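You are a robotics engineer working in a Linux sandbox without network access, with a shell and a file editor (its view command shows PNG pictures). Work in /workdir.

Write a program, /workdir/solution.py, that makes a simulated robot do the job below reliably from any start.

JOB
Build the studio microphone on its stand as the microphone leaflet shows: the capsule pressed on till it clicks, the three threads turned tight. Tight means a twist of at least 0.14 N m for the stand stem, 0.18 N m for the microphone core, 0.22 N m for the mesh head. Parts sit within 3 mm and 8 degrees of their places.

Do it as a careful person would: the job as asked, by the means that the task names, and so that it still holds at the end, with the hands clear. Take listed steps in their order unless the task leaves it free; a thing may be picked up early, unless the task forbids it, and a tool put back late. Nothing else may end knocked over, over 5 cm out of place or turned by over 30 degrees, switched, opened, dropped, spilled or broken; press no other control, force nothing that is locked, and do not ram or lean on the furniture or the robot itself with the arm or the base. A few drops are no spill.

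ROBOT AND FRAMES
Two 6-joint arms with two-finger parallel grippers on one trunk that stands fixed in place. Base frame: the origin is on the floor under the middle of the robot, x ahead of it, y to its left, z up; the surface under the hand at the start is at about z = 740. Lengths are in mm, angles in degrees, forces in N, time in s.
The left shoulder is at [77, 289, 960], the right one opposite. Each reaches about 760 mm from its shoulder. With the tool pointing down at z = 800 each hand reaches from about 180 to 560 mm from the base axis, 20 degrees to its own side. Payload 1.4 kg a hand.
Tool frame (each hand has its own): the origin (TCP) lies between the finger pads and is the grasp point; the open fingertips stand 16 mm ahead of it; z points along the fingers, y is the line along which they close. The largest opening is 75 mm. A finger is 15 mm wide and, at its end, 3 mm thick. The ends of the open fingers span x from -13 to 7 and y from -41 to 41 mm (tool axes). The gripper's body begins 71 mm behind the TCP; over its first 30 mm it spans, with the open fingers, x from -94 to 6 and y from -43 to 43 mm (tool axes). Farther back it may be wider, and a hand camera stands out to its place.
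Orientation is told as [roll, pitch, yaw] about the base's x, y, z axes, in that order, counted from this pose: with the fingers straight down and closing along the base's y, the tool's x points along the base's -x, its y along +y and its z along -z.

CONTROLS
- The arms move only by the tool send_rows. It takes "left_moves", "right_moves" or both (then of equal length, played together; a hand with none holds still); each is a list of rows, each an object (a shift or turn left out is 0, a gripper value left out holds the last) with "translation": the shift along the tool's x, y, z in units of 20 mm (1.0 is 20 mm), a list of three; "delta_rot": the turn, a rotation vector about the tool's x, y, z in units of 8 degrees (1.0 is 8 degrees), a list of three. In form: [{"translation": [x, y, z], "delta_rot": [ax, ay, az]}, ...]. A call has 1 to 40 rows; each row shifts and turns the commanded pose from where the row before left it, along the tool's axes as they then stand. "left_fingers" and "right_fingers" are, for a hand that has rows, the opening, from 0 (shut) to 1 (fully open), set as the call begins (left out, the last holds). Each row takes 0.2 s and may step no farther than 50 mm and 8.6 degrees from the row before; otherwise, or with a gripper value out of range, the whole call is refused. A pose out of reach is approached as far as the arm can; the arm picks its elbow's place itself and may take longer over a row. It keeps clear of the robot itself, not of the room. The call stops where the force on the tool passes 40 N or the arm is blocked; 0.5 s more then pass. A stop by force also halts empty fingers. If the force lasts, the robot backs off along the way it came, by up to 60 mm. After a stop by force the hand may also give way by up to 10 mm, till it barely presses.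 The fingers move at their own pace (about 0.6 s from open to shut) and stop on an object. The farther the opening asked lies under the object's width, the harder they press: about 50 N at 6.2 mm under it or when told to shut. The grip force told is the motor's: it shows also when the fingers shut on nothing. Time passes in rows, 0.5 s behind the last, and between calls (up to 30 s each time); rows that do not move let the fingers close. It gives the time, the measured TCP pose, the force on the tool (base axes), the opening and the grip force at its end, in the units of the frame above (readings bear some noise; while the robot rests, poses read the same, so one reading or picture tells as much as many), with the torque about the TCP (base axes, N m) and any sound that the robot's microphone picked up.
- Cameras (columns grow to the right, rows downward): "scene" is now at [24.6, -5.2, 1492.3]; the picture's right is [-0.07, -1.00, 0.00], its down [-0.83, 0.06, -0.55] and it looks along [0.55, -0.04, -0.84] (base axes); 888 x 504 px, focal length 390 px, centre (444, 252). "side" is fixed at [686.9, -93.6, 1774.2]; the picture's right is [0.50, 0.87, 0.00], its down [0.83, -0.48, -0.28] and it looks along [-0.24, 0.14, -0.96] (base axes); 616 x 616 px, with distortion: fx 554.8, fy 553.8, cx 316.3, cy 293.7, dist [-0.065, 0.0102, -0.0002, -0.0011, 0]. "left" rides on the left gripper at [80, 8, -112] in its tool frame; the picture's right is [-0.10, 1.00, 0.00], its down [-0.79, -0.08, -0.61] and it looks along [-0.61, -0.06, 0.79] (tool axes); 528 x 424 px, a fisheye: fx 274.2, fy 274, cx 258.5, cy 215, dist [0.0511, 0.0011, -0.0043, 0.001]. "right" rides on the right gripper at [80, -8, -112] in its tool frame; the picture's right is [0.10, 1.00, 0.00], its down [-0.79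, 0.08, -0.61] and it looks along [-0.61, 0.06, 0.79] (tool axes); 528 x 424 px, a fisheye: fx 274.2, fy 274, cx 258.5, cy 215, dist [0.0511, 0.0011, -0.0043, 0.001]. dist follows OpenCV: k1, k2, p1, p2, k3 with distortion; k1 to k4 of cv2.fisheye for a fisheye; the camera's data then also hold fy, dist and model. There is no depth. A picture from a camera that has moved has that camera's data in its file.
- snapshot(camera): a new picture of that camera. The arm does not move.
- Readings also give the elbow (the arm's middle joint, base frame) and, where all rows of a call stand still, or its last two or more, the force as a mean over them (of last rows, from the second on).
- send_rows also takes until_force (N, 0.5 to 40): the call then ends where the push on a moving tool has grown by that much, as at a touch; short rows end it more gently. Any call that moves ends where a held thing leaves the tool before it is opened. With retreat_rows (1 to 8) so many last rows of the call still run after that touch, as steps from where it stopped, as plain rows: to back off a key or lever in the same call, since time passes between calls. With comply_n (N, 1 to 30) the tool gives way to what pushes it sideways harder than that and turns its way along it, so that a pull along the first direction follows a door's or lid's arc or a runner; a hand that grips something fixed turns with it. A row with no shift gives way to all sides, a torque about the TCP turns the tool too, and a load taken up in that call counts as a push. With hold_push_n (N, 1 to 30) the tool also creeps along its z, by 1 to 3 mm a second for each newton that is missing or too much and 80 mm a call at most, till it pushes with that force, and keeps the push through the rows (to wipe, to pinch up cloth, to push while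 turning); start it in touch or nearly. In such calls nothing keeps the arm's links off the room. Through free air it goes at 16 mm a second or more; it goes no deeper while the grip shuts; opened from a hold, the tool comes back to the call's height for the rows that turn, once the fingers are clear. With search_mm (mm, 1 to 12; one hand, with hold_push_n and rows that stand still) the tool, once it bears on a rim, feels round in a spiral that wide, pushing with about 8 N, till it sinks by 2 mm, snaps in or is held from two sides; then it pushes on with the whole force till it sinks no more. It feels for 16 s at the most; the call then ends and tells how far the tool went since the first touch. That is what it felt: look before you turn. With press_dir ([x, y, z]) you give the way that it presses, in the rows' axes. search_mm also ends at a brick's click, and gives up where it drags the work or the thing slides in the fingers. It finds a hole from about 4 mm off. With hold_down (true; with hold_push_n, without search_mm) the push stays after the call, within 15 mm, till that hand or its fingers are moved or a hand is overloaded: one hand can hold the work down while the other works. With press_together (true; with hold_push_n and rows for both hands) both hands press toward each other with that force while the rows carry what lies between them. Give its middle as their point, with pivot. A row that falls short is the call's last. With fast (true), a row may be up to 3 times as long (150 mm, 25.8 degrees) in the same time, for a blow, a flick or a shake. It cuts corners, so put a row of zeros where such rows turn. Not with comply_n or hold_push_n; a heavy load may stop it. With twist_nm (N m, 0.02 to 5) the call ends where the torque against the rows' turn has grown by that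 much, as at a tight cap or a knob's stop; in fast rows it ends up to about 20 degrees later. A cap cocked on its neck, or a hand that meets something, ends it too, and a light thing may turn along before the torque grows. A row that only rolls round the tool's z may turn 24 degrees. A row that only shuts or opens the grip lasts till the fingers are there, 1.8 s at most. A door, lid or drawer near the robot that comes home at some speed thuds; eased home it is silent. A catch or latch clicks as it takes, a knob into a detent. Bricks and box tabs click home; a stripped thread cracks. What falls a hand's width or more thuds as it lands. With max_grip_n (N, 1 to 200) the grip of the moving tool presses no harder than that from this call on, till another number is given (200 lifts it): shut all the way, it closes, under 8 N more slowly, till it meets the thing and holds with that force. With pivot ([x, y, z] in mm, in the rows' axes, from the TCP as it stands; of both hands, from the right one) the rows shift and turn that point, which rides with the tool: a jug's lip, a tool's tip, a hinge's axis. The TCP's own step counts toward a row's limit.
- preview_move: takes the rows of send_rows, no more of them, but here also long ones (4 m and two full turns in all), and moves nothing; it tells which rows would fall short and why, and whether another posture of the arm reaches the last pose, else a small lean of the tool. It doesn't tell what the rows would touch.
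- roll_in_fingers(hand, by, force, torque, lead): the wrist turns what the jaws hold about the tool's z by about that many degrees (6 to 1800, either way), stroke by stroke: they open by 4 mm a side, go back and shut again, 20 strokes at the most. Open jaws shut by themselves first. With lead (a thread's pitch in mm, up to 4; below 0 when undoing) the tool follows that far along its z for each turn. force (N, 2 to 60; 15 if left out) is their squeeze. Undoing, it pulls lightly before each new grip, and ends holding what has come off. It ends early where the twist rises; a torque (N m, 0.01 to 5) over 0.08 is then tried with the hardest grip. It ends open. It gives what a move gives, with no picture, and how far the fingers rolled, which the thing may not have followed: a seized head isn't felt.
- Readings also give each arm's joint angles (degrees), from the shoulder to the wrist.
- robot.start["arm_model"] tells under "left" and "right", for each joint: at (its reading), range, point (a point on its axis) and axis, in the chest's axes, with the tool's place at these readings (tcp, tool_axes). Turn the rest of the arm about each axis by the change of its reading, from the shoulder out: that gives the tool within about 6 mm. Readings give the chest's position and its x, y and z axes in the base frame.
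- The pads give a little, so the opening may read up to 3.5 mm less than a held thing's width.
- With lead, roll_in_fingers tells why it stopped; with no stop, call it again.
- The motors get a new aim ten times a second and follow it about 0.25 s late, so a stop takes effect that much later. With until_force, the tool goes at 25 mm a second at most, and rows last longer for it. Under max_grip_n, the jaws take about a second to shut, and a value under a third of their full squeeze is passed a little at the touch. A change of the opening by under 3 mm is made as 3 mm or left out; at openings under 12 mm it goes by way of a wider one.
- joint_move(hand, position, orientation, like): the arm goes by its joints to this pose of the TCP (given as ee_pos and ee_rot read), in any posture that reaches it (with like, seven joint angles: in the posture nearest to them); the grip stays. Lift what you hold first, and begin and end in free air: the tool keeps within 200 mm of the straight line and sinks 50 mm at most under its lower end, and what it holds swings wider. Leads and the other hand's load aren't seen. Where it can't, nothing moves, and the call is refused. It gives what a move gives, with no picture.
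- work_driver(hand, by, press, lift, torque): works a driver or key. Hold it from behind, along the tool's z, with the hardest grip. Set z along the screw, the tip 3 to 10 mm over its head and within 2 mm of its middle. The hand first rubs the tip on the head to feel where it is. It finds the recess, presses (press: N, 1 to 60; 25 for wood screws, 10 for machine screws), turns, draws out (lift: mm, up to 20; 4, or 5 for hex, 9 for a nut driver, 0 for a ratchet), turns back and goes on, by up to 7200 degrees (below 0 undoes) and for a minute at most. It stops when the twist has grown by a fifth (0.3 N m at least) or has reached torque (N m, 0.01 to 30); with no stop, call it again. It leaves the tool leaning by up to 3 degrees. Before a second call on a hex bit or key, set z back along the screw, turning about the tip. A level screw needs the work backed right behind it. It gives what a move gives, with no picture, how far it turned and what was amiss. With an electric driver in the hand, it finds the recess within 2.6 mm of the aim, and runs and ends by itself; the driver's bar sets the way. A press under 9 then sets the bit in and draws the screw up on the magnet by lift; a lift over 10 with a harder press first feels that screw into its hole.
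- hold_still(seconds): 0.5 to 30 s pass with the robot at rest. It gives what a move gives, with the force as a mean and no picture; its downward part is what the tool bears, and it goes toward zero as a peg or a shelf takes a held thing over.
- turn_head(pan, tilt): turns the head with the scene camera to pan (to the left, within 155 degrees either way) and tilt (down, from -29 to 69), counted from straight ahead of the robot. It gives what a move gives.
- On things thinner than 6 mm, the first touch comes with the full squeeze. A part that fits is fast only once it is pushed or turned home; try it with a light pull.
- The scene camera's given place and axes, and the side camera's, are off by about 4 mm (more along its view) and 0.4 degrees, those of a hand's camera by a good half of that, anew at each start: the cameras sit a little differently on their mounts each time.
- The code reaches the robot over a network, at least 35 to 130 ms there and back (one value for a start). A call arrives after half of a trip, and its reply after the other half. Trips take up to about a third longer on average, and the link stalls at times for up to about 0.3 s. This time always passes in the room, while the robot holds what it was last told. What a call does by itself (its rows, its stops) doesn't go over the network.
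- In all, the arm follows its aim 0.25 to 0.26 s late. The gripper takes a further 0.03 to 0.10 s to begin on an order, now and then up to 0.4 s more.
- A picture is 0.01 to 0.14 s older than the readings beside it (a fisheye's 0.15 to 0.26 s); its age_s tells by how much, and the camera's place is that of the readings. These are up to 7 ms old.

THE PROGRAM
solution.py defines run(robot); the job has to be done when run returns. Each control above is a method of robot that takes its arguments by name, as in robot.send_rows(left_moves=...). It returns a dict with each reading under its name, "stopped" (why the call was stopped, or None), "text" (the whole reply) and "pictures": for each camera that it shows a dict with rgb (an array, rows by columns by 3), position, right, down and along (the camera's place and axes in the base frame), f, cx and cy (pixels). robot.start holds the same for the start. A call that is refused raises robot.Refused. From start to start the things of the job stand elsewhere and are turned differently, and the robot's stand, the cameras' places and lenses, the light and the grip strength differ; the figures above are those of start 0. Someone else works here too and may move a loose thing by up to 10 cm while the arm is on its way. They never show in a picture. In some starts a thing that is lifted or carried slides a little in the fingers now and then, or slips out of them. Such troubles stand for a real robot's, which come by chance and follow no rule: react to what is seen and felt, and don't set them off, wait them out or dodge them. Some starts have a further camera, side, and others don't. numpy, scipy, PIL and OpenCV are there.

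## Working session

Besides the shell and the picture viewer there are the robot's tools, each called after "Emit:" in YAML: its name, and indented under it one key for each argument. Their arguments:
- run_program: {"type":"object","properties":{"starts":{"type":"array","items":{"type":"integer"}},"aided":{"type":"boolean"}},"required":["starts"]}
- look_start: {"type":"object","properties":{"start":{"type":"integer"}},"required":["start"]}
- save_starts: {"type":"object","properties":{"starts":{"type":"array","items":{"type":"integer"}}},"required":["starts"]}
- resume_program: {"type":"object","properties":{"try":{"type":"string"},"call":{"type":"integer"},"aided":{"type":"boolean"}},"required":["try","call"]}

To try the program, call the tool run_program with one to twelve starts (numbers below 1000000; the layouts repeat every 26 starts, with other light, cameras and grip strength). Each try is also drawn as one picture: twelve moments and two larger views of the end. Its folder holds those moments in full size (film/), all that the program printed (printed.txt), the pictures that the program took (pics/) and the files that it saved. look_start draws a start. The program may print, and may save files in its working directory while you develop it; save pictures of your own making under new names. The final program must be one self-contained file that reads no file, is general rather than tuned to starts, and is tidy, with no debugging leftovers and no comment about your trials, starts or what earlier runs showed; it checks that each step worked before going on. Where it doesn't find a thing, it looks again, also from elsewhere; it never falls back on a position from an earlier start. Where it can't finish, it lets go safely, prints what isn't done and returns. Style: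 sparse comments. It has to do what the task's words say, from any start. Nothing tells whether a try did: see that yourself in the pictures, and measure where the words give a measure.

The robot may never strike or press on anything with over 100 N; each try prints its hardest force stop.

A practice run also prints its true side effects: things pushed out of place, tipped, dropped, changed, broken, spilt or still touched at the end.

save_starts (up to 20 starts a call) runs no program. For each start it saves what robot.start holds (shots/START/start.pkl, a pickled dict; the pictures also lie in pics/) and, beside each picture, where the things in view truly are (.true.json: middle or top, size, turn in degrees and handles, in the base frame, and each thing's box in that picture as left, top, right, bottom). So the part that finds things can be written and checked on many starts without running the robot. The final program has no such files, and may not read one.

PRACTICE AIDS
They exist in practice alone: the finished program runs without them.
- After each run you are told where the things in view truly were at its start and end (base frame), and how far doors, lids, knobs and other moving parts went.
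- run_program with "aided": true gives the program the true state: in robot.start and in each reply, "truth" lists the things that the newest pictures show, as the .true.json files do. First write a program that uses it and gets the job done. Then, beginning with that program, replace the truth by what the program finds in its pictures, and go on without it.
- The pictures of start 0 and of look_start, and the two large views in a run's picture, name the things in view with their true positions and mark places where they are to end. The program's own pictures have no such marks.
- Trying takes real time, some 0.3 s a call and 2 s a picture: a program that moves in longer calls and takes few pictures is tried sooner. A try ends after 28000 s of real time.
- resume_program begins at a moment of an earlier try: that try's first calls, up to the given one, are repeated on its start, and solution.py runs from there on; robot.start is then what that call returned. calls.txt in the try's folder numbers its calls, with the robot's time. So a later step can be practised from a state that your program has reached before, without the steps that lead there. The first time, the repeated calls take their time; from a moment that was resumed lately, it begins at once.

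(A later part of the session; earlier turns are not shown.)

```bash
cd /workdir; cat src/40_arm.py
```

```text
# ---------------------------------------------------------------- arms

PARK = {"left": [280, 450, 1000], "right": [280, -450, 1000]}
STIFFNESS = np.radians([80, 80, 80, 10, 10, 10])
FRICTION = np.array([0.15, 0.34, 0.22, 0.17, 0.17, 0.17])
LEVERS = np.array([8.0, 8, 7, 4, 3, 2])
SHAKE = np.outer(np.r_[0, 10:-1:-1] / 10 * (-1) ** np.arange(12), [0.45, 1.0, -0.7, 0.5, -0.45, 0.45])
FINGER_RIDGE = np.array([[5.8, 3.5, 12], [5.8, 4.2, 7.5], [5.8, 5.3, 0.7], [5.8, 7.7, -12.2], [5.8, 9.5, -17.4],
                         [5.8, 13.7, -27], [5.8, 17.2, -35.8], [5.8, 21.9, -47]])
FINGER_BACK = np.array([[-3, 0.3, 15.2], [-8.1, 0.3, 13.2], [-13.5, 0.3, 7.3], [-21.7, 0.45, -1.6], [-28.7, 0.9, -11],
                        [-36.3, 1.4, -19.9]])
CAMERA_PLACE = np.array([79.5, 7.8, -111.9])
CAMERA_AXES = np.array([[-0.0976, -0.7872, -0.609], [0.9952, -0.0771, -0.0598], [0.0001, -0.6119, 0.791]])


def finger_outline(opening):
    edges = []
    for sign in (1, -1):
        for line, outward in ((FINGER_RIDGE, sign * Y), (FINGER_BACK, Z - 3 * sign * Y)):
            points, tangents = polyline((line + [0, opening / 2, 0]) * [1, sign, 1], 3)
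            edges.append((points, tangents, np.tile(unit(outward), (len(points), 1)), np.zeros(len(points), bool)))
    return joined(edges)


class Calibration:
    """How the hand and its camera truly lie for given readings, as a Kalman filter fed by pictures."""

    OFFSET, ROOT, SAG, MOUNT, LOCAL = slice(0, 6), slice(6, 9), slice(9, 13), slice(13, 19), slice(19, 25)
    SPREAD = np.r_[1, 1, 1, 1.8, 1.8, 2, 7, 7, 5, 0.05, 0.1, 0.3, 0.3, 2.2, 2.2, 2.2, 0.3, 0.3, 0.3,
                   1.0, 1.0, 1.3, 0.25, 0.25, 0.3]
    PLAY = 0.12

    def __init__(self, chain, side):
        self.chain = chain
        self.x = np.zeros(len(self.SPREAD))
        self.x[self.SAG] = 0.02, 0.1, 0.1, 0
        self.P = np.diag(self.SPREAD ** 2)
        self.slack = 0.0
        mirror = np.array([1, 1 if side == "left" else -1, 1])
        axes = mirror[:, None] * CAMERA_AXES * [mirror[1], 1, 1]
        self.nominal_mount = pose(Rotation.from_matrix(axes).as_matrix(), CAMERA_PLACE * mirror)

    def _bend(self, q, x):
        bend = x[..., self.OFFSET].copy() + 0 * q
        bend[..., 0] -= self.slack
        bend[..., 1:5] += x[..., self.SAG] * self.chain.gravity(q)
        return bend

    def tool(self, q, x=None):
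        x = self.x if x is None else x
        return nudge(shift(x[..., self.ROOT]) @ self.chain.tool(q + self._bend(q, x)), x[..., self.LOCAL])

    def joints(self, T):
        """The readings at which the tool truly has the poses T."""
        true = self.chain.joints(shift(-self.x[self.ROOT]) @ nudge(T, -self.x[self.LOCAL]))
        return true - self._bend(np.nan_to_num(true) - self.x[self.OFFSET], self.x)

    def mount(self, x=None):
        return nudge(self.nominal_mount, (self.x if x is None else x)[..., self.MOUNT])

    def displace(self, step):
        self.x[self.LOCAL][:3] += step

    def moved(self, change):
        self.slack = np.clip(self.slack + change[0], -self.PLAY, self.PLAY)
        keep = np.ones(len(self.x))
        keep[self.LOCAL] = np.exp(-norm(change) / 40 - 0.02)
        self.x *= keep
        self.P = self.P * np.outer(keep, keep) + np.diag((1 - keep ** 2) * self.SPREAD ** 2)

    def _learn(self, view, camera, locate, least, loose=()):
        view.T = camera(self.x)
        J = step_between(view.T, camera(self.x + 0.01 * np.eye(len(self.x)))).T / 0.01
        before = np.diag(np.r_[np.zeros(6), loose] ** 2)
        before[:6, :6] = J @ self.P @ J.T
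        step, after, matched, is_loose = locate(before)
        good = matched.sum() >= least and step @ np.linalg.solve(before, step) < 40
        if good:
            gain = self.P @ J.T @ np.linalg.inv(before[:6, :6])
            self.x = self.x + gain @ step[:6]
            self.P = self.P - gain @ (before - after)[:6, :6] @ gain.T
        view.T = camera(self.x)
        return (step[6:], np.sqrt(np.trace(after[6:, 6:])), (matched & is_loose).sum()) if good else None

    def learn_mount(self, view, opening):
        return self._learn(view, self.mount, lambda spread: view.locate(
            lambda: finger_outline(opening), -view.bright, -np.inf, spread), 45)

    def learn_place(self, view, q, board, base, doubt):
        """Learns from the board's edges. Gives the base's shift, the doubt left and its edges matched, or None."""
        return self._learn(view, lambda x: self.tool(q, x) @ self.mount(x),
                           lambda spread: locate_on_board(view, board, base, spread), 30, [doubt, doubt])


class Arm:
    """One arm with its hand. Poses handed in and out are true ones; the calibration stands between."""

    def __init__(self, robot, side):
        self.robot, self.side = robot, side
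        self.chain = Chain(robot.start, side)
        self.model = Calibration(self.chain, side)
        self.q, self.drag, self.lead = None, np.zeros(6), np.zeros(6)
        self.shut, self.part, self.grip = False, None, None
        self.read(robot.start)
        self.command, self.home = self.q.copy(), self.chain.joints(pose(TOOL_DOWN, PARK[side]))

    def read(self, reply):
        side = self.side
        R = Rotation.from_euler("xyz", reply[side + "_ee_rot"], degrees=True).as_matrix() @ TOOL_DOWN
        q = self.chain.joints(pose(R, reply[side + "_ee_pos"]))
        if self.q is not None:
            self.model.moved(q - self.q)
        self.q, self.reply, self.opening = q, reply, reply[side + "_gripper_width"]

    @property
    def pose(self):
        return self.model.tool(self.q)

    @property
    def held_pose(self):
        return self.pose @ self.grip.H

    def run(self, commands, opening=None, **options):
        """Plays joint commands, one a row, or more where a step would be too long."""
        q = np.vstack([self.command, commands])
        if np.isnan(q).any():
            raise Trouble("a pose is out of reach")
        steps = step_between(self.chain.tool(q[:-1]), self.chain.tool(q[1:]))
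        counts = 1 + np.maximum(norm(steps[:, :3]) / 47, norm(steps[:, 3:]) / 8.2).astype(int)
        commands = np.vstack([np.linspace(a, b, n + 1)[1:] for a, b, n in zip(q, q[1:], counts)])
        if opening is not None:
            options[self.side + "_fingers"] = float(np.clip(opening / 75, 0, 1))
        for first in range(0, len(commands), 40):
            chunk = np.vstack([self.command, commands[first:first + 40]])
            poses = self.chain.tool(chunk)
            steps = inverse(poses[:-1]) @ poses[1:]
            rows = [{"translation": (D[:3, 3] / 20).tolist(), "delta_rot": (turn_vector(D[:3, :3]) / 8).tolist()}
                    for D in steps]
            self.read(self.robot.send_rows(**{self.side + "_moves": rows}, **options))
            self.command = chunk[-1]
            for change in np.diff(chunk, axis=0):
                self.drag = np.clip(self.drag + change, -FRICTION, FRICTION)
            if self.reply["stopped"] or any(key.startswith(self.side + " hand out of reach") for key in self.reply):
                self.command = self.q.copy()
                raise Trouble("the %s hand was stopped: %s" % (self.side, self.reply["stopped"] or "out of reach"))
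            if self.part is not None and not self.spans(self.grip.width):
                raise Trouble("the %s slipped in the fingers" % self.part.name)

    def spans(self, width):
        return max(width - 5.5, 1.5) < self.opening < width + 2.5

    def parked(self):
        return np.abs(self.q - self.home).max() < 3

    def go_home(self):
        """Goes to the parking place by the joints; the robot's command is then known exactly."""
        self.read(self.robot.joint_move(hand=self.side, position=PARK[self.side], orientation=[0, 0, 0]))
        self.command = self.home.copy()

    def follow(self, waypoints, speed=1.0):
        """Moves through joint waypoints, easing in and out and lingering at corners."""
        q = np.vstack([self.command, waypoints])
        if np.isnan(q).any():
            raise Trouble("a pose is out of reach")
        q = np.vstack([np.linspace(a, b, int(np.abs(b - a).max()) + 2) for a, b in zip(q, q[1:])])
        poses = self.chain.tool(q)
        steps = step_between(poses[:-1], poses[1:])
        cost = np.max([norm(steps[:, :3]) / 38, norm(steps[:, 3:]) / 7.5, np.abs(np.diff(q, axis=0)).max(1) / 9], 0)
        if len(q) > 3:
            ways = unit(np.diff(q, axis=0) * LEVERS)
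            cost[1:-1] += (cost[1:-1] < 1e-9) * (1 - dot(ways[:-2], ways[2:])) * speed * (norm(q[-1] - q[0]) > 5)
        time = np.r_[0, np.cumsum(cost / speed + 1e-9)]
        n = int(np.ceil(time[-1] + min(2, 2 * time[-1])))
        pace = np.minimum(1, np.minimum(np.arange(1, n + 1), np.arange(n, 0, -1)) / 2.9)
        at = np.cumsum(pace) / pace.sum() * time[-1]
        rows = np.array([np.interp(at, time, joint) for joint in q.T]).T
        self.run(np.vstack([rows, rows[-1], rows[-1]]))

    def line(self, target, speed=1.0):
        self.follow(self.model.joints(straight(self.pose, target)), speed)

    def glide(self, waypoints, speed=0.4):
        """Follows a short way with the lead that the joints' friction and load call for."""
        self.follow(waypoints + self.lead + np.clip(waypoints - self.q, -FRICTION, FRICTION), speed)

    def settle(self, target, within=0.6, rounds=3, tip=np.eye(4)):
        """Trims the command till the readings show the tip at its target. A dying shake undoes the joints' friction."""
        for _ in range(rounds):
            miss = step_between(self.pose @ tip, target @ tip)
            if norm(miss[:2]) < within and abs(miss[2]) < 0.7 + within and norm(miss[3:]) < 1:
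                break
            self.run(self.model.joints(target) + self.lead + SHAKE)
            self.drag = np.zeros(6)
            self.lead = np.clip(0.4 * self.lead + 0.6 * (self.command - self.q), -0.7, 0.7)

    def lean(self, q, force, torque=(0, 0, 0)):
        """The lead of the command with which the tool exerts this force (N) and torque (N m)."""
        return self.chain.jacobian(q).T @ np.r_[np.degrees(force) / 1000, torque] / STIFFNESS

    def effort(self):
        """The likeliest force and torque that the tool exerts, from how far the joints trail their command."""
        A = self.chain.jacobian(self.q).T * np.r_[np.degrees([1e-3] * 3), 1, 1, 1]
        usual, noise = np.diag([3, 3, 5, 0.12, 0.12, 0.6]) ** 2, np.diag(0.2 * STIFFNESS) ** 2
        trail = self.command - self.q - self.drag
        return usual @ A.T @ np.linalg.solve(A @ usual @ A.T + noise, STIFFNESS * trail)

    def fingers(self, opening):
        if abs(opening - self.opening) > 3:
            self.run([self.command] * (2 + int(abs(opening - self.opening) / 15)), opening)

    def squeeze(self, force, width):
        self.shut = True
        self.run([self.command] * 6, 0, max_grip_n=force)
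        if not self.spans(width):
            raise Trouble("a grip on %.0f mm closed to %.0f mm" % (width, self.opening))

    def take(self, part, grip):
        H = inverse(self.pose) @ part.pose
        self.squeeze(part.squeeze, grip.width)
        self.part, self.grip = part, squared(H, grip)
        part.pose, part.held = None, True

    def release(self):
        """Stops pushing, then opens the fingers a little."""
        part, self.part, self.shut = self.part, None, False
        if part is not None:
            part.held = False
        opening = max(self.opening, self.grip.width if part else 0) + 2 * MARGIN + 1.5
        with suppress(Trouble):
            self.follow([self.q], 0.5)
        self.fingers(min(75, opening))

    def snapshot(self):
        return View(self.robot.snapshot(camera=self.side)["pictures"][self.side])

    def gap(self, q, solids, opening=None):
        """Clearance of the forearm and the hand at the joint angles q (n, 6): as it is, or empty and so far open."""
        balls = hand_balls(self.opening if opening is None else opening)
        if opening is None and self.part is not None:
            balls = np.vstack([balls, np.pad(carry(self.grip.H, self.part.points), [(0, 0), (0, 1)])])
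        shoulder, elbow, fourth, centre, _ = self.chain.links(q)
        T, motor = self.model.tool(q), self.chain.motor(q)
        links = np.stack([fourth, (2 * fourth + elbow) / 3, (centre + 2 * motor) / 3, motor], 1)
        upper = shoulder[:, None] + np.linspace(-0.2, 1, 7)[:, None] * (elbow - shoulder)[:, None]
        own = norm(upper - carry(T, [CAMERA_PLACE * [1, 0, 1]])).min(1) - 88
        return np.min([clearance(carry(T, balls[:, :3]), balls[:, 3], solids),
                       clearance(links, np.array([55.0, 55, 44, 44]), solids), np.where(own < 0, own, np.inf)], 0)

    def solids(self):
        """The arm as it stands, for the other one to keep clear of."""
        shoulder, elbow, fourth, centre, _ = self.chain.links(self.q)
        T, half = self.pose, self.opening / 2
        load = [] if self.part is None else self.part.solids(self.held_pose, 10)
        return [rod(shoulder, elbow, 45), rod(elbow, fourth, 50), rod(fourth, centre, 40),
                rod(centre, self.chain.motor(self.q), 35),
                box(T, [-94, -48, -200], [8, 48, -56], 10), box(T, [8, -20, -140], [105, 20, -95], 10),
                box(T, [-65, -half - 22, -56], [7, half + 22, -20], 10),
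                box(T, [-32, -half - 8, -20], [7, half + 8, 16], 10)] + load

    def _raised(self, q):
        """Postures that lift the hand from q, drawing it back or tipping it up where the arm is too short."""
        T, found = self.model.tool(q), []
        back, tip = grid(np.arange(0, 161, 20.0), np.arange(0, 41, 5.0))
        order = np.argsort(back + 3 * tip)
        steps = np.c_[-np.outer(back, heading(q[0])), -np.outer(tip, heading(q[0] + 90))][order]
        for up, drawn in ((25, 0), (50, 0), (90, 0), (150, 20), (220, 60), (40, 50), (120, 130), (260, 160)):
            options = self.model.joints(nudge(T, steps + np.r_[up * Z - drawn * heading(q[0]), 0, 0, 0]))
            found += list(options[self.chain.room(options) > 2][:1])
        return found

    def route(self, goal, solids):
        """Joint waypoints that lead to goal clear of the solids: the shortest way through a few drawn postures."""
        ends = np.array([self.q, goal])
        tight = self.gap(ends, solids)

        def free(q, margin):
            away = norm((q[:, None] - ends) * LEVERS)
            return self.gap(q, solids) > np.minimum(margin, (tight - 0.7 + away / 6).min(1))

        draw = np.random.default_rng(0)
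        seeds = np.array(self._raised(self.q) + self._raised(goal) + list(ends))
        share = draw.random((500, 1))
        drawn = share * draw.choice(seeds, 500) + (1 - share) * draw.choice(seeds, 500)
        drawn += draw.normal(size=(500, 6)) * [4, 12, 10, 14, 10, 10] - [0, 8, 0, 8, 0, 0]
        drawn = drawn[self.chain.room(drawn) > 3]
        for margin in (28, 15, 5):
            nodes = np.vstack([ends, seeds[:-2][free(seeds[:-2], margin)], drawn[free(drawn, margin + 8)][:70]])
            lengths, sound = norm((nodes[:, None] - nodes) * LEVERS) + 30, set()
            for _ in range(250):
                before = dijkstra(lengths, indices=1, return_predecessors=True)[1]
                if before[0] < 0:
                    break
                path = [0]
                while path[-1] != 1:
                    path.append(before[path[-1]])
                for a, b in set(zip(path, path[1:])) - sound:
                    if free(np.linspace(nodes[a], nodes[b], int(lengths[a, b] / 5)), margin).all():
                        sound.add((a, b))
                    else:
                        lengths[a, b] = lengths[b, a] = np.inf
                if sound.issuperset(zip(path, path[1:])):
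                    return nodes[path[1:]]
        raise Trouble("the %s hand has no free way" % self.side)

    def way_out(self, T, height, solids):
        """Joint waypoints, from T on, that draw the hand clear within the plane of its pads, upward if it can."""
        closing, best, merit = T[:3, 1], None, 0
        up, home = (unit(way - dot(way, closing) * closing) for way in (Z, unit((self.chain.root - T[:3, 3]) * [1, 1, 0])))
        back = unit(-T[:3, 2] + dot(T[:3, 2], up) * up)
        ways = [up, up + 0.3 * home, up + 0.5 * back, up + 0.7 * home, up + 1.2 * back]
        ways += [1.2 * back + 0.3 * up, -1.2 * T[:3, 2]] if self.part is None else []
        share = np.linspace(0, 1, int(height / 3) + 2)[:, None]
        for tip, way in itertools.product((0, 8, -8, 18, -18), ways):
            q = self.model.joints(nudge(T, share * np.r_[height * way, tip * closing]))
            q = q[np.minimum.accumulate(self.chain.room(q)) > 0.5]
            gaps = self.gap(q, solids)
            q = q[np.minimum.accumulate(gaps) > np.minimum(gaps[:1], 6) - 1]
            score = len(q) / len(share) + (len(q) > 0 and (self.part is not None or gaps[len(q) - 1] > 10))
            if score > merit:
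                best, merit = q, score
            if merit == 2:
                break
        if best is None:
            raise Trouble("a pose is out of reach")
        return best

    def vantage(self, point, distance, solids, screens, shun=None, rise=52):
        """Joint angles for a look at point past the screens, and its cost; across the sight from shun, if given."""
        side, up, low, far = grid(np.arange(0, 360, 15.0), np.arange(5, 81, 10.0), np.array([-10.0, 2, 14, 26]),
                                  np.array([1, 1.25, 1.6, 2.1]))
        sight = aim(side, 90 - up)[..., 2]
        R = aim(side, 90 - up + low - 37.7)
        q = self.model.joints(pose(R, point - (distance * far)[:, None] * sight - R @ self.model.mount()[:3, 3]))
        cost = norm(q - self.q) / 150 + np.abs(up - rise) / 25 + np.abs(low - 12) / 25 + 2.5 * np.log(far)
        cost += np.maximum(0, 1 - self.chain.room(q) / 15)
        if shun is not None:
            cost += 4 * np.cos(np.radians(side - bearing(point - shun))) ** 2
        keep = np.flatnonzero(self.chain.room(q) > 4)
        keep = keep[self.gap(q[keep], solids) > 18]
        if not len(keep):
            return None, np.inf
        rays = point - (np.linspace(0.12, 1, 36) * distance * far[keep, None])[..., None] * sight[keep, None]
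        free = clearance(rays, np.zeros(36), [screen._replace(pad=0) for screen in screens])
        cost = cost[keep] + np.clip(14 - free, 0, 20) / 3
        return q[keep[cost.argmin()]], cost.min()
```

```bash
cd /workdir; cat src/50_grasp.py src/60_bench.py
```

```text
# ---------------------------------------------------------------- choosing grips

# H is the part's pose in the tool's frame, lean its tilt there, cost what the grip's weakness costs.
Grip = namedtuple("Grip", "H lean width cost")
Move = namedtuple("Move", "arm grip start spin target")
REGRIP_COST = 1.5


@cache
def grips_of(part):
    """Grips across the part's walls; the part leans in the plane of the pads."""
    grips = []
    for band, lean in itertools.product(part.bands, np.arange(-130, 131, 10.0)):
        R = about(Y, 180 + lean)
        inward, up = -R[:, 0], R[:, 2]
        wall = np.arange(band.low + 0.5, band.high)
        corner = np.array([PAD_FRONT if lean >= 0 else -8, 0, 16])
        hand, fingers = hand_balls(2 * band.radius + 2 * MARGIN), hand_balls(2 * band.radius + 2.5)
        found = []
        for low, offset in itertools.product(np.arange(band.low - 14, band.high, 2.0), np.arange(-12, 13, 2.0)):
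            H = pose(R @ about(Z, band.spin), corner + offset * inward - low * up)
            line = H[:3, 3] + wall[:, None] * up + np.outer([-2, 0, 2], inward)[:, None]
            touch = ((line[..., 0] > -9) & (line[..., 0] < 6.5) & (line[..., 2] > -12) & (line[..., 2] < 15.5)).sum(1).min()
            lever = abs(low + 8 - part.height / 2) * min(part.radius, 22) / 2000
            found.append((low, offset, H, 3 * max(0, 1 - touch / 18) ** 2 + lever if touch >= 4 else np.inf))
        for _, group in itertools.groupby(found, lambda grip: (grip[0] + 4) // max(2, min(part.height // 7, 12))):
            _, _, H, cost = min(group, key=lambda grip: grip[3] + 0.02 * abs(grip[1]))
            if (np.isfinite(cost) and clearance(hand[None, :, :3], hand[:, 3], part.solids(H))[0] > 2
                    and clearance(fingers[None, :, :3], fingers[:, 3], part.solids(H))[0] > 1):
                grips.append(Grip(H, lean, 2 * band.radius, cost))
    return grips


def squared(H, grip):
    """The pose H in the tool's frame, once the pads have closed on the part as in grip."""
    lean = np.degrees(np.arctan2(-H[0, 2], -H[2, 2]))
    return grip._replace(H=pose(about(Y, lean - grip.lean) @ grip.H[:3, :3], H[:3, 3] * [1, 0, 1]), lean=lean)


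def tool_for(T, spin, H):
    return T @ pose(about(Z, spin)) @ inverse(H)


def tool_like(part, T, H, old):
    """The tool pose that has the part at T in the grip H and closes most nearly as old does."""
    spin = bearing(old[:3, 1] @ T[:3, :3]) - bearing(Y @ H[:3, :3])
    return tool_for(T, spin * (len(part.spins) > 1), H)


def lifted(T, height):
    """Tool poses raised within the plane of the pads."""
    closing = T[..., :3, 1]
    return shift(np.asarray(height)[..., None] * unit(Z - closing[..., 2:] * closing)) @ T


def posture_cost(arm, T, solids, floors, opening, rise):
    """How awkward it is to have the tool at the poses T (n, 4, 4) and to rise from there."""
    cost = np.full(len(T), np.inf)
    balls = hand_balls(opening)
    at = np.flatnonzero((T[:, 2, :3] @ balls[:, :3].T - balls[:, 3]).min(1) + T[:, 2, 3] > TABLE_Z)
    at = at[arm.chain.room(arm.chain.joints(T[at])) > -5]
    q = arm.model.joints(T[at])
    room = np.minimum(arm.chain.room(q), arm.chain.room(arm.model.joints(lifted(T[at], rise))))
    at, q, room = at[room > 2], q[room > 2], room[room > 2]
    low = clearance(carry(T[at], balls[:, :3]), balls[:, 3], floors)
    at, q, room, low = (values[low > 0.6] for values in (at, q, room, low))
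    gap = arm.gap(q, solids, opening)
    cost[at] = np.where(gap > 0.5, 2 * np.maximum(0, 1 - room / 15) ** 2 + 2 * np.maximum(0, 1 - gap / 12) ** 2
                        + 0.7 * np.maximum(0, 1 - low / 4) + 2 * T[at, 2, 1] ** 2
                        + (q[:, 4] / 110) ** 2 + (q[:, 5] / 200) ** 2, np.inf)
    return cost


def reach_costs(arm, part, poses, grips, solids, board, rise=30):
    """The cost for each pose of the part, each grip and each spin about the part's axis."""
    costs = np.empty((len(poses), len(grips), len(part.spins)))
    widths = np.array([grip.width for grip in grips])
    for width in np.unique(widths):
        H = np.array([grip.H for grip in grips if grip.width == width])
        T = poses[:, None, None] @ tool_for(pose(), part.spins, H[:, None])
        costs[:, widths == width] = posture_cost(arm, T.reshape(-1, 4, 4), solids, floors(board), width + 2 * MARGIN,
                                                 rise).reshape(T.shape[:3])
    return costs


def shuts_freely(part, T, grip, solids):
    """Whether the fingers can close on the part at T without meeting these solids."""
    balls = hand_balls(grip.width)
    return clearance(carry(tool_for(T, 0, grip.H), balls[:, :3])[None], balls[:, 3], solids)[0] > 0.5


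def strokes(costs, limit=3.5):
    """For each spin, through how many degrees the hand can turn clockwise from there."""
    free, left = costs < limit, np.zeros(costs.shape)
    for _ in range(costs.shape[-1]):
        left = np.where(free & np.roll(free, 1, -1), np.roll(left, 1, -1) + 360 / costs.shape[-1], 0)
    return left


def resting_places(part, board, solids, arms):
    """Poses, upright and lying, at free spots of the board within easy reach."""
    size = part.size
    x, y = grid(*[np.arange(size + 8 - half, half - size - 7, 10.0) for half in BOARD_HALF])
    spots = carry(board, np.c_[x, y, 0 * x + 12])
    free = clearance(spots[:, None], np.zeros(1), solids, size + 45) - size
    cost = np.min([np.abs(norm(spots[:, :2] - arm.chain.root[:2]) - 330) for arm in arms], 0) / 4 - free
    cost[free < 12] = np.inf
    poses = []
    while np.isfinite(cost.min()) and len(poses) < 8:
        spot = spots[cost.argmin()]
        cost[norm(spots - spot) < 75] = np.inf
        axes = np.vstack([Z, heading(np.arange(0, 360, 45.0))]) if part.height > 15 else Z[None]
        poses.append(part.rest(part.around(spot, axes), board))
    return np.vstack(poses) if poses else np.zeros((0, 4, 4))


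def plan_move(part, grips, arms, finish, board, solids, shunned=()):
    """The next move of the part: straight to its place (target None), or to a resting place for a better grip.

    finish gives, for each arm and grip, the cost of putting the part in its place.
    """
    weak = np.array([grip.cost for grip in grips])
    poses = np.array([part.pose] + [part.flipped(part.pose)] * part.either_way)
    picks = np.array([reach_costs(arm, part, poses, grips, solids, board) for arm in arms])
    tried = [[sum(move.arm is arm and abs(move.grip.lean - grip.lean) < 15 for move in shunned) for grip in grips]
             for arm in arms]
    start = picks.min((1, 3)) + weak + tried
    total, targets = (start + finish)[None], [None]
    if total.min() > 2 * REGRIP_COST:
        places = resting_places(part, board, solids, arms)
        there = np.stack([reach_costs(arm, part, places, grips, solids, board).min(-1) for arm in arms], 1)
        left = (there + weak + finish).min((1, 2)) + REGRIP_COST
        for _ in range(2):
            onward = np.minimum(finish, (there + left[:, None, None]).min(0, initial=np.inf))
            left = (there + weak + onward).min((1, 2)) + REGRIP_COST
        total, targets = np.vstack([total, start + there + left[:, None, None]]), targets + list(places)
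    if not np.isfinite(total.min()):
        raise Trouble("no grip on the %s leads to its place" % part.name)
    target, arm, grip = np.unravel_index(total.argmin(), total.shape)
    way, spin = divmod(picks[arm, :, grip].argmin(), len(part.spins))
    return Move(arms[arm], grips[grip], poses[way], part.spins[spin], targets[target])


# ---------------------------------------------------------------- the bench

# Spots of the board's frame that each hand looks at to search the bench. The first two serve for its calibration.
SWEEP = {"left": [(0, 170, 400), (0, 0, 300), (0, 400, 300), (190, 330, 300), (190, 80, 300), (-110, 200, 280)],
         "right": [(0, -170, 400), (0, 0, 300), (190, -200, 300), (-110, -150, 280)]}


class Bench:
    """The two arms at the layout: they look, find parts, pick them up and put them down."""

    def __init__(self, robot):
        self.robot, self.arms = robot, [Arm(robot, side) for side in PARK]
        self.layout, self.head, self.whites, self.failed = None, None, {}, []

    def other(self, arm):
        return self.arms[arm is self.arms[0]]

    def solids(self, *without):
        return self.layout.solids(*without) + keep_out(self.layout.board)

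    def obstacles(self, arm):
        return floors(self.layout.board) + self.solids() + self.other(arm).solids()

    def begin(self):
        for arm in self.arms:
            arm.go_home()
        for pan, tilt in ((0, 58), (8, 52), (-8, 64)):
            self.robot.turn_head(pan=pan, tilt=tilt)
            view = self.head_view()
            board = find_board(view)
            if board is not None:
                break
        else:
            raise Trouble("the work board is not to be seen")
        self.layout, self.head = Layout(board), view.T
        self.survey()
        self.sweep(2)
        for part in self.layout.loose():
            if part.pose is None:
                self.layout.seek(part, [])

    def head_view(self):
        return View(self.robot.snapshot(camera="scene")["pictures"]["scene"])

    def balance(self, view, camera):
        white = board_colour(view, self.layout.board)
        view.white = self.whites[camera] = self.whites.get(camera, view.log.mean()) if white is None else white

    def survey(self):
        for arm in self.arms:
            self.park(arm)
        view = self.head_view()
        view.T = self.head
        self.balance(view, "scene")
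        self.layout.survey(view)

    def sweep(self, count=None, rise=52):
        for arm in self.arms:
            for x, y, distance in SWEEP[arm.side][:count]:
                spot = carry(self.layout.board, [[x, y, 0]])[0]
                if self.face(arm, spot, distance, self.layout.solids(self.layout.base), rise=rise):
                    self.layout.note(self.look(arm))
            self.park(arm)

    def look(self, arm):
        """A picture from the hand, which also trims the arm's calibration and the base's place."""
        view, layout, base = arm.snapshot(), self.layout, self.layout.base
        if arm.opening > 20 and arm.part is None:
            arm.model.learn_mount(view, arm.opening)
        view.T, view.screens = arm.pose @ arm.model.mount(), self.other(arm).solids()
        for hand in self.arms:
            for piece in hand_pieces(hand.opening):
                view.shade(view.covered, carry(hand.pose, piece), 2)
        hands = view.covered.copy()
        load = [] if arm.part is None else arm.part.solids(arm.held_pose)
        for solid in layout.solids(base) + base.solids()[1:] + view.screens + load:
            view.shade(view.covered, corners(solid), 4)
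        found = arm.model.learn_place(view, arm.q, layout.board, base.pose[:3, 3], base.doubt)
        if found is not None and found[2] > 15:
            layout.move_stack(shift([*found[0], 0]))
            base.doubt = max(0.5, found[1])
        self.balance(view, arm.side)
        view.covered = hands
        return view

    def travel(self, arm, goal):
        arm.follow(arm.route(goal, self.obstacles(arm)))

    def face(self, arm, point, distance, screens, shun=None, rise=52):
        """Brings the hand's camera to where it sees the point. False where there is no such place."""
        goal = arm.vantage(point, distance, self.obstacles(arm), screens, shun, rise)[0]
        if goal is not None:
            self.travel(arm, goal)
        return goal is not None

    def park(self, arm):
        if not arm.parked():
            self.travel(arm, arm.home)
            arm.go_home()

    def hover(self, arm, T, height):
        """Travels to where the way in to the tool pose T begins."""
        self.park(self.other(arm))
        self.travel(arm, arm.way_out(T, height, self.obstacles(arm))[-1])

    def rise(self, arm, height=45):
        arm.follow(arm.way_out(arm.pose, height, self.obstacles(arm)), 0.5)

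    def descend(self, arm, T, height=45):
        """Goes the way in to the tool pose T, with a halt to trim the aim."""
        way = arm.way_out(T, height, self.obstacles(arm))[::-1]
        if len(way) > 5:
            arm.glide(way[:-3], 0.6)
            arm.settle(arm.model.tool(way[-4]), 1.5, 1)
        arm.glide(way[-3:])
        arm.settle(T, 1, 2)

    def close_view(self, part, shun=None):
        """A picture of the part's believed place from the hand that gets the best one."""
        point, screens = part.middle(), self.layout.solids(part)
        distance, solids = max(210, 2 * part.height), floors(self.layout.board) + self.solids()
        arm = min(self.arms, key=lambda arm: arm.vantage(point, distance, solids, screens, shun)[1]
                  + norm(point - arm.chain.root) / 150)
        self.park(self.other(arm))
        if not self.face(arm, point, distance, screens, shun):
            raise Trouble("no hand gets a look at the %s" % part.name)
        return self.look(arm)

    def find(self, part):
        """Makes sure of a loose part's pose by a close look, searching ever wider for it."""
        shunned = []
        for attempt in range(5):
            if part.pose is None:
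                self.survey()
            if part.pose is None or clashes(part, part.pose, shunned):
                self.sweep(rise=(52, 70, 35)[attempt % 3])
                self.layout.seek(part, shunned)
            if part.pose is not None:
                if self.layout.confirm(part, self.close_view(part)):
                    return
                shunned, part.pose = part.solids() + shunned * (attempt % 3 < 2), None
        raise Trouble("the %s is not to be found" % part.name)

    def pick(self, part, move):
        """Picks the part up as planned. False where a last look shows it elsewhere."""
        arm, part.pose = move.arm, move.start
        T = tool_for(part.pose, move.spin, move.grip.H)
        arm.fingers(move.grip.width + 2 * MARGIN)
        self.hover(arm, T, 45)
        if not self.layout.confirm(part, self.look(arm)):
            part.pose = None
            self.find(part)
            return False
        if norm(part.middle() - part.middle(move.start)) > 3 or angle_between(part.pose[:3, 2], move.start[:3, 2]) > 6:
            return False
        self.failed.append(move)
        self.descend(arm, tool_like(part, part.pose, move.grip.H, T))
        self.layout.views = []
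        arm.take(part, move.grip)
        self.rise(arm)
        self.failed.pop()
        return True

    def put_down(self, arm, targets):
        """Lays or stands the held part at the handiest of these poses."""
        part = arm.part
        costs = reach_costs(arm, part, targets, [arm.grip], self.solids(), self.layout.board)[:, 0]
        if not np.isfinite(costs.min()):
            raise Trouble("there is no place to put the %s down" % part.name)
        target, spin = divmod(costs.argmin(), len(part.spins))
        T = tool_for(targets[target], part.spins[spin], arm.grip.H)
        self.hover(arm, T, 40)
        self.look(arm)
        self.descend(arm, lifted(T, -0.5), 40)
        arm.release()
        part.pose, part.doubt = targets[target], 2
        self.rise(arm)

    def fetch(self, part, finish):
        """Gets the part into a grip that finish, a cost for arms and grips, allows. Gives the arm."""
        self.find(part)
        for _ in range(8):
            move = plan_move(part, grips_of(part), self.arms, finish, self.layout.board, self.solids(part), self.failed)
            if self.pick(part, move):
                if move.target is None:
                    return move.arm
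                self.put_down(move.arm, move.target[None])
                self.find(part)
        raise Trouble("the %s could not be picked up" % part.name)
```

```bash
cd /workdir; cat src/70_steps.py; cat devrun.py
```

```text
# ---------------------------------------------------------------- assembly

# The twist (N m, as reckoned from the wrist's give) at which a thread is tight with some to spare.
TIGHT = 0.38
# How far a thread is sure to run freely, and the finest step in turning it.
THREAD, NOTCH = 1050, 2.5
# Where to aim, off the seen axis, on each try to enter a part.
PECKS = np.vstack([np.zeros((2, 3)), 1.3 * heading(np.arange(0, 360, 90.0))])


def combinations(*values):
    return np.c_[tuple(grid(*values))].astype(float)


# How a part may have slid between the pads, and how it may have stuck on the stand.
SLIPS = combinations(np.arange(-12, 13, 1.5), [0], np.arange(-12, 13, 1.5), [0], np.arange(-24, 25, 4), [0])
TILTS = np.arange(-16, 17, 4)


class Assembly(Bench):
    """The steps of the leaflet."""

    def seat_costs(self, part, grips, height, rise):
        """For each arm, grip and spin, how awkward it is to hold the part at this height over its seat."""
        layout, T = self.layout, self.layout.seat(part, height)
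        below = [solid for other in layout.stack() if other is not part for solid in other.solids()]
        costs = np.array([reach_costs(arm, part, T[None], grips, self.solids(part), layout.board, rise)[0] for arm in self.arms])
        return costs + np.array([[0 if shuts_freely(part, T, grip, below) else np.inf] for grip in grips])

    def entry_costs(self, part, grips):
        unseen = np.array([[3 * (not -5 < grip.lean < 65 and part is not self.layout.shield)] for grip in grips])
        return self.seat_costs(part, grips, part.play, part.over + 10 - part.play) + unseen

    def offset(self, part, T):
        """How far the part at T is off its seat's axis, how high over the seat, and how much it tilts."""
        T = inverse(self.layout.seat(part)) @ T
        return norm(T[:2, 3]), T[2, 3], angle_between(T[:3, 2], Z)

    def attend(self, arm, part, height):
        """Brings the other hand's camera to where it sees the joint from the side."""
        helper, layout = self.other(arm), self.layout
        screens = layout.solids(*layout.stack()) + arm.solids()
        helper.fingers(70)
        self.face(helper, layout.seat(part, height)[:3, 3], 170, screens, carry(arm.pose, [CAMERA_PLACE])[0], 25)

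    def watch(self, hands, part, T):
        """Pictures from these hands, each lined up on the edges where the part at T enters."""
        layout, views = self.layout, [self.look(hand) for hand in hands]
        below = [other for other in layout.stack() if other is not part]
        for hand, view in zip(hands, views):
            hand.model.displace(anchor(view, below, part.solids(T), layout.seat(part, part.entry)[:3, 3]))
            weigh_looks(view, layout.board, [])
        return views, [solid for other in below for solid in other.solids()]

    def gauge(self, arm):
        """Sees how the held part stands to the stack, and corrects the grip by that."""
        part = arm.part
        views, below = self.watch([arm, self.other(arm)], part, arm.held_pose)
        spread = np.array([2, 1, 2, 0.7, 3, 0.7 * (part is self.layout.shield)])
        side = np.cross(arm.pose[:3, 1], arm.held_pose[:3, 2])
        find = fit_free(views, part, arm.pose @ squared(arm.grip.H, arm.grip).H, side, below, spread, SLIPS)
        if find.edges < 0.35:
            raise Trouble("the %s doesn't show in the hand as it should" % part.name)
        H = inverse(arm.pose) @ find.pose
        arm.grip = squared(H, arm.grip)._replace(H=H)
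        return find.pose

    def inspect(self, arm, part):
        """Sees how the part sits on the stand. Gives its height over the seat and its tilt."""
        if norm(arm.pose[:3, 3] - part.middle()) > 200:
            self.attend(self.other(arm), part, part.height / 2)
        self.attend(arm, part, part.height / 2)
        views, below = self.watch([arm, self.other(arm)], part, part.pose)
        far = combinations([0], [0], np.arange(-1, part.over + 3), TILTS, TILTS, [0])
        find = fit_free(views, part, self.layout.seat(part), X, below, np.array([0.7, 0.7, 3, 2, 2, 0]), far)
        if find.edges < 0.35 or find.colour < -1:
            part.pose, part.fitted = None, False
            raise Trouble("the %s is not on the stand" % part.name)
        part.pose = find.pose
        return self.offset(part, find.pose)[1:]

    def line_up(self, arm, aim):
        """Brings the held part to the pose aim, by sight."""
        for _ in range(4):
            seen = self.gauge(arm)
            T = tool_like(arm.part, aim, arm.grip.H, arm.pose)
            way = arm.model.joints(straight(arm.pose, T))
            if arm.chain.room(way).min() < 0.5 or arm.gap(way, self.obstacles(arm), arm.opening).min() < 0:
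                raise Trouble("the %s can't be lined up in this grip" % arm.part.name)
            if norm(seen[:3, 3] - aim[:3, 3]) > 4:
                arm.glide(way)
            arm.settle(T, 0.6, tip=arm.grip.H)
            if norm(seen[:3, 3] - aim[:3, 3]) < 2.5:
                break

    def lower(self, arm, aside, force):
        """Lets the held part down till it rests, or bears this force."""
        part, push = arm.part, 0.0
        height = self.offset(part, arm.held_pose)[1]
        while height > part.play + 0.5 and push <= force:
            step = 3 if height > part.entry - 6 else 7
            aim = shift(aside) @ self.layout.seat(part, max(height - step, part.play - 1.2))
            q = arm.model.joints(tool_like(part, aim, arm.grip.H, arm.pose))
            arm.glide(q[None] + arm.lean(q, -push * Z), 0.3)
            last, height = height, self.offset(part, arm.held_pose)[1]
            push = push + 1.5 if last - height < 0.8 else max(0, push - 0.75)

    def leave(self, arm):
        """Lets go of the part on the stand."""
        part = arm.part
        part.pose, part.fitted, part.doubt = self.layout.seat(part, part.play), True, 0
        part.turned, part.clicked = 0, False
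        arm.release()
        self.rise(arm, 50)

    def put_on(self, part):
        """Fetches the part and sets it on the stand. Gives the arm, which then hovers over it."""
        layout = self.layout
        arm = self.fetch(part, self.entry_costs(part, grips_of(part)).min(-1))
        spin = part.spins[self.entry_costs(part, [arm.grip])[self.arms.index(arm), 0].argmin()]
        self.hover(arm, tool_for(layout.seat(part, part.over + 8), spin, arm.grip.H), 10)
        self.attend(arm, part, part.entry)
        for aside in PECKS:
            self.line_up(arm, shift(aside) @ layout.seat(part, part.entry + 4))
            self.lower(arm, aside, 1.5 if part.height < 15 else 4.5)
            off, height, tilt = self.offset(part, self.gauge(arm))
            if height < max(part.play + 1.5, part.entry - 4) and off < 2.5:
                self.leave(arm)
                return arm
            arm.line(lifted(arm.pose, part.entry + 6 - height), 0.3)
        raise Trouble("the %s doesn't enter" % part.name)

    def regrips(self, part, height):
        """Upright grips on the part as it sits on the stand, and their costs for each arm and spin."""
        grips = [grip for grip in grips_of(part) if -5 < grip.lean < 65]
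        costs = self.seat_costs(part, grips, height, 0) + np.array([[grip.cost] for grip in grips])
        if not np.isfinite(costs.min()):
            raise Trouble("no hand reaches the %s on the stand" % part.name)
        return grips, costs

    def reach(self, arm, part, grip, T):
        """Brings the open fingers round the part on the stand."""
        arm.fingers(grip.width + 2 * MARGIN)
        self.hover(arm, T, 60)
        self.watch([arm], part, part.pose)
        self.descend(arm, T, 60)

    def stroke(self, arm, part, way, pace):
        """Turns the part along way, pressing lightly, till it is tight; pace at a time where the thread may end.

        Gives the waypoint reached, and whether it is tight.
        """
        at, twist = 0, 0
        while at < len(way) - 1 and twist < TIGHT:
            step = NOTCH if twist > 0.2 else np.clip(THREAD - part.turned, pace, 30)
            last, at = at, min(len(way) - 1, at + int(step / NOTCH))
            part.turned += NOTCH * (at - last)
            arm.run([q + arm.lean(q, -3 * Z) for q in way[at:last:-3][::-1]])
            twist = -arm.effort()[5]
        return at, twist >= TIGHT

    def screw(self, arm, part):
        """Turns the part, grip by grip, till it is tight twice running, and checks that it is down."""
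        grips, costs = self.regrips(part, 2)
        spans = strokes(costs)
        costs = 300 / (spans + 1) + np.array([[grip.cost + abs(grip.lean - 10) / 25] for grip in grips])
        hand, index, spin = np.unravel_index(costs.argmin(), costs.shape)
        arm, grip, angles = self.arms[hand], grips[index], np.arange(5, spans[hand, index, spin] - 4, NOTCH)
        if len(angles) * NOTCH < 30:
            raise Trouble("no hand has room to turn the %s" % part.name)
        tools = tool_for(self.layout.seat(part, 2), part.spins[spin] - angles, grip.H)
        at, tight, limit = len(tools) // 2, 0, part.turned + 1.5 * THREAD
        self.reach(arm, part, grip, tools[at])
        while tight < 2 and part.turned < limit:
            way = arm.model.joints(tools)
            arm.glide(way[at::-1], 1)
            arm.settle(tools[0], 1.5, 1)
            arm.squeeze(min(45, 1100 / grip.width), grip.width)
            at, stopped = self.stroke(arm, part, way, NOTCH * (2 - tight))
            arm.release()
            tight = stopped * (1 + tight * (at * NOTCH < 45))
        self.rise(arm, 60)
        height, tilt = self.inspect(arm, part)
        if tight < 2 or height > 2.2 or tilt > 5:
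            raise Trouble("the %s is not screwed down tight" % part.name)

    def push(self, part):
        """Takes hold of the part on the stand and pushes it down, harder each time, till it clicks. Gives the arm."""
        grips, costs = self.regrips(part, part.play)
        tools = tool_for(self.layout.seat(part, part.play), part.spins, np.array([grip.H for grip in grips])[:, None])
        for hand, index, spin in np.argwhere(np.isfinite(costs)):
            arm = self.arms[hand]
            q = arm.model.joints(tools[index, spin])
            lead = arm.lean(q, -36 * Z)
            costs[hand, index, spin] += norm(lead) / 10 + max(0, 5 - arm.chain.room(q + lead))
        hand, index, spin = np.unravel_index(costs.argmin(), costs.shape)
        arm = self.arms[hand]
        self.reach(arm, part, grips[index], tools[index, spin])
        arm.squeeze(45, grips[index].width)
        rest, ramp = arm.q, np.interp(np.arange(1, 24), [0, 10, 13, 21], [0, 1, 1, 0])
        for force in (22, 28, 33):
            with suppress(Trouble):
                arm.run(rest + np.outer(ramp, arm.lean(rest, -force * Z)))
            part.clicked = any(sound in str(arm.reply.get("heard")) for sound in ("snap", "click"))
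            if part.clicked or arm.reply["stopped"]:
                break
        arm.release()
        self.rise(arm, 50)
        return arm

    def press(self, arm, part):
        """Presses the part on, and checks that it has clicked or else is plainly down."""
        height, tilt = self.inspect(arm if part.clicked else self.push(part), part)
        if height > (2.5 if part.clicked else 0.6):
            part.clicked = False
            raise Trouble("the %s is not pressed home" % part.name)

    def seat_down(self, arm, part):
        """Sees that a loose-fitting part is down. Where it is cocked, the pads square it and it slides on."""
        for attempt in range(5):
            height, tilt = self.inspect(arm, part)
            if height < 2 and tilt < 5:
                return
            height = max(0, self.offset(part, shift(part.middle() - part.height / 2 * Z))[1])
            grips, costs = self.regrips(part, height)
            lean = bearing(part.pose[:3, 2] @ self.layout.seat(part)[:3, :3]) + 45 * (attempt > 1) * attempt
            costs = costs + 3 * np.cos(np.radians(part.spins - lean)) ** 2
            hand, index, spin = np.unravel_index(costs.argmin(), costs.shape)
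            arm, T = self.arms[hand], self.layout.seat(part, height)
            self.reach(arm, part, grips[index], tool_for(T, part.spins[spin], grips[index].H))
            part.pose, part.fitted = T, False
            arm.take(part, grips[index])
            self.lower(arm, np.zeros(3), 1.5 * (1 + attempt))
            self.leave(arm)
        raise Trouble("the %s doesn't go down" % part.name)

    def let_go(self, arm):
        """Leaves a held part on the stand if it has entered, and else on the board; then clears the hand."""
        part, layout = arm.part, self.layout
        if part is not None and arm.opening > 1.5:
            arm.grip = arm.grip._replace(width=arm.opening)
            off, height, _ = self.offset(part, arm.held_pose)
            if off < 4 and height < part.entry - 2:
                return self.leave(arm)
            self.rise(arm, 30)
            return self.put_down(arm, resting_places(part, layout.board, self.solids(), [arm]))
        if arm.shut:
            arm.release()
        self.rise(arm, 50)

    def withdraw(self):
        """Empties both hands and parks them."""
        for arm in self.arms:
            if not arm.parked() or arm.part is not None:
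                with suppress(Trouble):
                    self.let_go(arm)
        for arm in self.arms:
            with suppress(Trouble):
                self.park(arm)
        for arm in self.arms:
            self.park(arm)
            arm.go_home()

    def fit(self, part, finish):
        """One step of the leaflet, with several tries."""
        self.failed = []
        for _ in range(4):
            try:
                finish(self.arms[0] if part.fitted else self.put_on(part), part)
                part.pose = self.layout.seat(part)
                return
            except Trouble as trouble:
                print("Trying again:", trouble)
                self.withdraw()
        raise Trouble("the %s could not be fitted" % part.name)

    def build(self, done):
        self.begin()
        steps = self.screw, self.seat_down, self.screw, self.seat_down, self.seat_down, self.press, self.screw, self.seat_down
        for part, finish in zip(self.layout.parts, steps):
            if done:
                self.survey()
            self.fit(part, finish)
            done.append(part.name)


def run(robot):
    job, done = Assembly(robot), []
    try:
        job.build(done)
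    except (Trouble, robot.Refused) as trouble:
        print("Not done: %s. Still to fit: %s." % (trouble, ", ".join(p.name for p in make_parts()[1 + len(done):])))
    else:
        print("The microphone is built.")
    if job.layout is not None:
        try:
            job.withdraw()
        except (Trouble, robot.Refused) as trouble:
            print("The hands are not parked: %s." % trouble)
from dev import *
import mic, traceback, os
class Spy:
    def __init__(s,robot):
        s.r=robot; s.start=robot.start; s.Refused=robot.Refused; s.tr=truth(robot.start); s.calls=0; s.t=0; s.pic=None; s.npic=0; s.seen={}
    def __getattr__(s,k):
        f=getattr(s.r,k)
        def call(**kw):
            r=f(**kw); s.calls+=1; s.t=r.get('time',s.t); t=truth(r)
            for n,x in t.items():
                if n in s.tr and n in NAMES.values() and norm(np.array(x['centre'])-s.tr[n]['centre'])>12 and not any(NAMES[p]==n for p in TOUCHED): log('   MOVED',n,s.tr[n]['centre'],x['centre'])
                s.seen[n]=s.calls
            s.tr.update(t)
            if k=='snapshot': s.pic=r['pictures'][kw['camera']]
            if r.get('heard') or r.get('stopped'): log('   !!',r.get('heard'),r.get('stopped'))
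            return r
        return call
R=None; TOUCHED=set(); T0=time.time(); DUMP=[]; J=None
def log(*a):
    with open('log.txt','a') as f: print('%4d %4.0f %4.0f'%(R.calls,R.t,time.time()-T0),*a,file=f)
def tshow(p,rel=True):
    t=R.tr.get(NAMES[p.name]); b=R.tr.get(NAMES['stand base'])
    if not t or not b: return ''
    c=np.array(t['centre'],float)
    if rel: c=c-[*b['centre'][:2],752]-p.seat[:3,3]-[0,0,p.height/2]
    return 'TRUE%s %s y%.0f t%.0f'%('' if R.seen.get(NAMES[p.name],0)>=R.calls-2 else '(old)',c,t['yaw'],t['tilt'])
def bshow(p,T):
    S=J.layout.seat(p); return '%s tilt %s'%(p.middle(T)-p.middle(S),np.degrees(T[:2,2]))
def wrap(cls,name,before=None,after=None):
    f=getattr(cls,name)
    def g(*a,**k):
        if before: before(*a,**k)
        r=f(*a,**k)
        if after: after(r,*a,**k)
        return r
    setattr(cls,name,g)
def off():
    b=R.tr.get(NAMES['stand base']); return J.layout.base.pose[:3,3]-[*b['centre'][:2],752] if b else 0
def perr_(p):
    t=R.tr.get(NAMES[p.name])
    if p.pose is None: return 'None'
    if not t: return '%s ax %s'%(p.middle(),p.pose[:3,2])
    d,e=terr(p,p.pose,t,off()); return 'err %s %.0fdeg'%(d,e)
wrap(Layout,'survey',after=lambda r,L,v:log('survey',*['%s:%s'%(p.name.split()[-1],perr_(p)) for p in L.loose() if p.pose is None or (R.tr and norm(terr(p,p.pose,R.tr[NAMES[p.name]],off())[0])>8)]))
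wrap(Layout,'seek',after=lambda r,L,p,s:log('seek',p.name,perr_(p)))
wrap(Layout,'confirm',after=lambda r,L,p,v:log('confirm',p.name,r,perr_(p),tshow(p,False)))
wrap(mic,'plan_move',after=lambda m,p,*a:log('plan',p.name,m.arm.side,'lean %.0f w %.0f'%(m.grip.lean,m.grip.width),m.grip.H[:3,3],'cost %.1f spin %.0f'%(m.grip.cost,m.spin),None if m.target is None else (m.target[:3,3],m.target[:3,2])))
wrap(Arm,'take',before=lambda a,p,g:TOUCHED.add(p.name),after=lambda r,a,p,g:log('took',p.name,'w %.1f'%a.opening,'lean %.1f'%a.grip.lean,a.grip.H[:3,3],'F',a.reply[a.side+'_gripper_force']))
def _look(v,b,a): v.raw=R.pic; v.T0=v.T.copy(); v.side=a.side
wrap(Bench,'look',after=_look)
wrap(mic,'anchor',after=lambda r,v,*a:setattr(v,'anch',r))
def _free(f,views,p,T,side,solids,spread,far):
    log('  fit',p.name,'prior',bshow(p,T),'->',bshow(p,f.pose),'e %.2f c %.2f'%(f.edges,f.colour),'anch',*[getattr(v,'anch',None) for v in views],tshow(p))
    if SAVE:
        DUMP.append(dict(call=R.calls,name=p.name,T=T,side=side,spread=spread,found=f.pose,held=p.held,truth=dict(R.tr),base=J.layout.base.pose,board=J.layout.board,stack={q.name:q.pose for q in J.layout.stack()},
            views=[dict(raw={k:x for k,x in v.raw.items()},T0=v.T0,T=v.T,covered=np.packbits(v.covered>0),white=v.white,side=v.side) for v in views]))
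wrap(mic,'fit_free',after=_free)
wrap(Assembly,'lower',before=lambda j,a,*k:log(' lower from',bshow(a.part,a.held_pose)),after=lambda r,j,a,*k:log(' lowered',bshow(a.part,a.held_pose),'effort',a.effort()))
wrap(Assembly,'stroke',after=lambda r,j,a,p,w,pace:log('  stroke',a.side,2.5*r[0],p.turned,r[1],'M %.2f w %.1f'%(-a.effort()[5],a.opening)))
wrap(Assembly,'reach',before=lambda j,a,p,g,T:log(' reach',a.side,p.name,'lean %.0f'%g.lean,g.H[:3,3],g.width))
wrap(Assembly,'withdraw',before=lambda j:log('withdraw',traceback.format_exc(limit=-3).replace('\n',' | ')[-420:] if sys.exc_info()[0] else ''))
def _fit(r,j,p,f): log('DONE',p.name,tshow(p),'real %.0f'%(time.time()-T0))
wrap(Assembly,'fit',after=_fit)
def _init(r,j,robot):
    global J; J=j
wrap(Assembly,'__init__',after=_init)
def _gbj(a):
    l=a.command-a.q
    if np.abs(l).max()>1: log('   LEAD at park',a.side,l)
wrap(Arm,'go_home',before=_gbj)
SAVE=True
def run(robot,upto=None):
    global R; R=Spy(robot)
    try: mic.run(R)
    except Exception: log(traceback.format_exc()); print(traceback.format_exc()[-200:])
    finally:
        if SAVE: pickle.dump(DUMP,open('dump.pkl','wb'))
        print('calls',R.calls,'sim %.0f real %.0f'%(R.t,time.time()-T0))
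```

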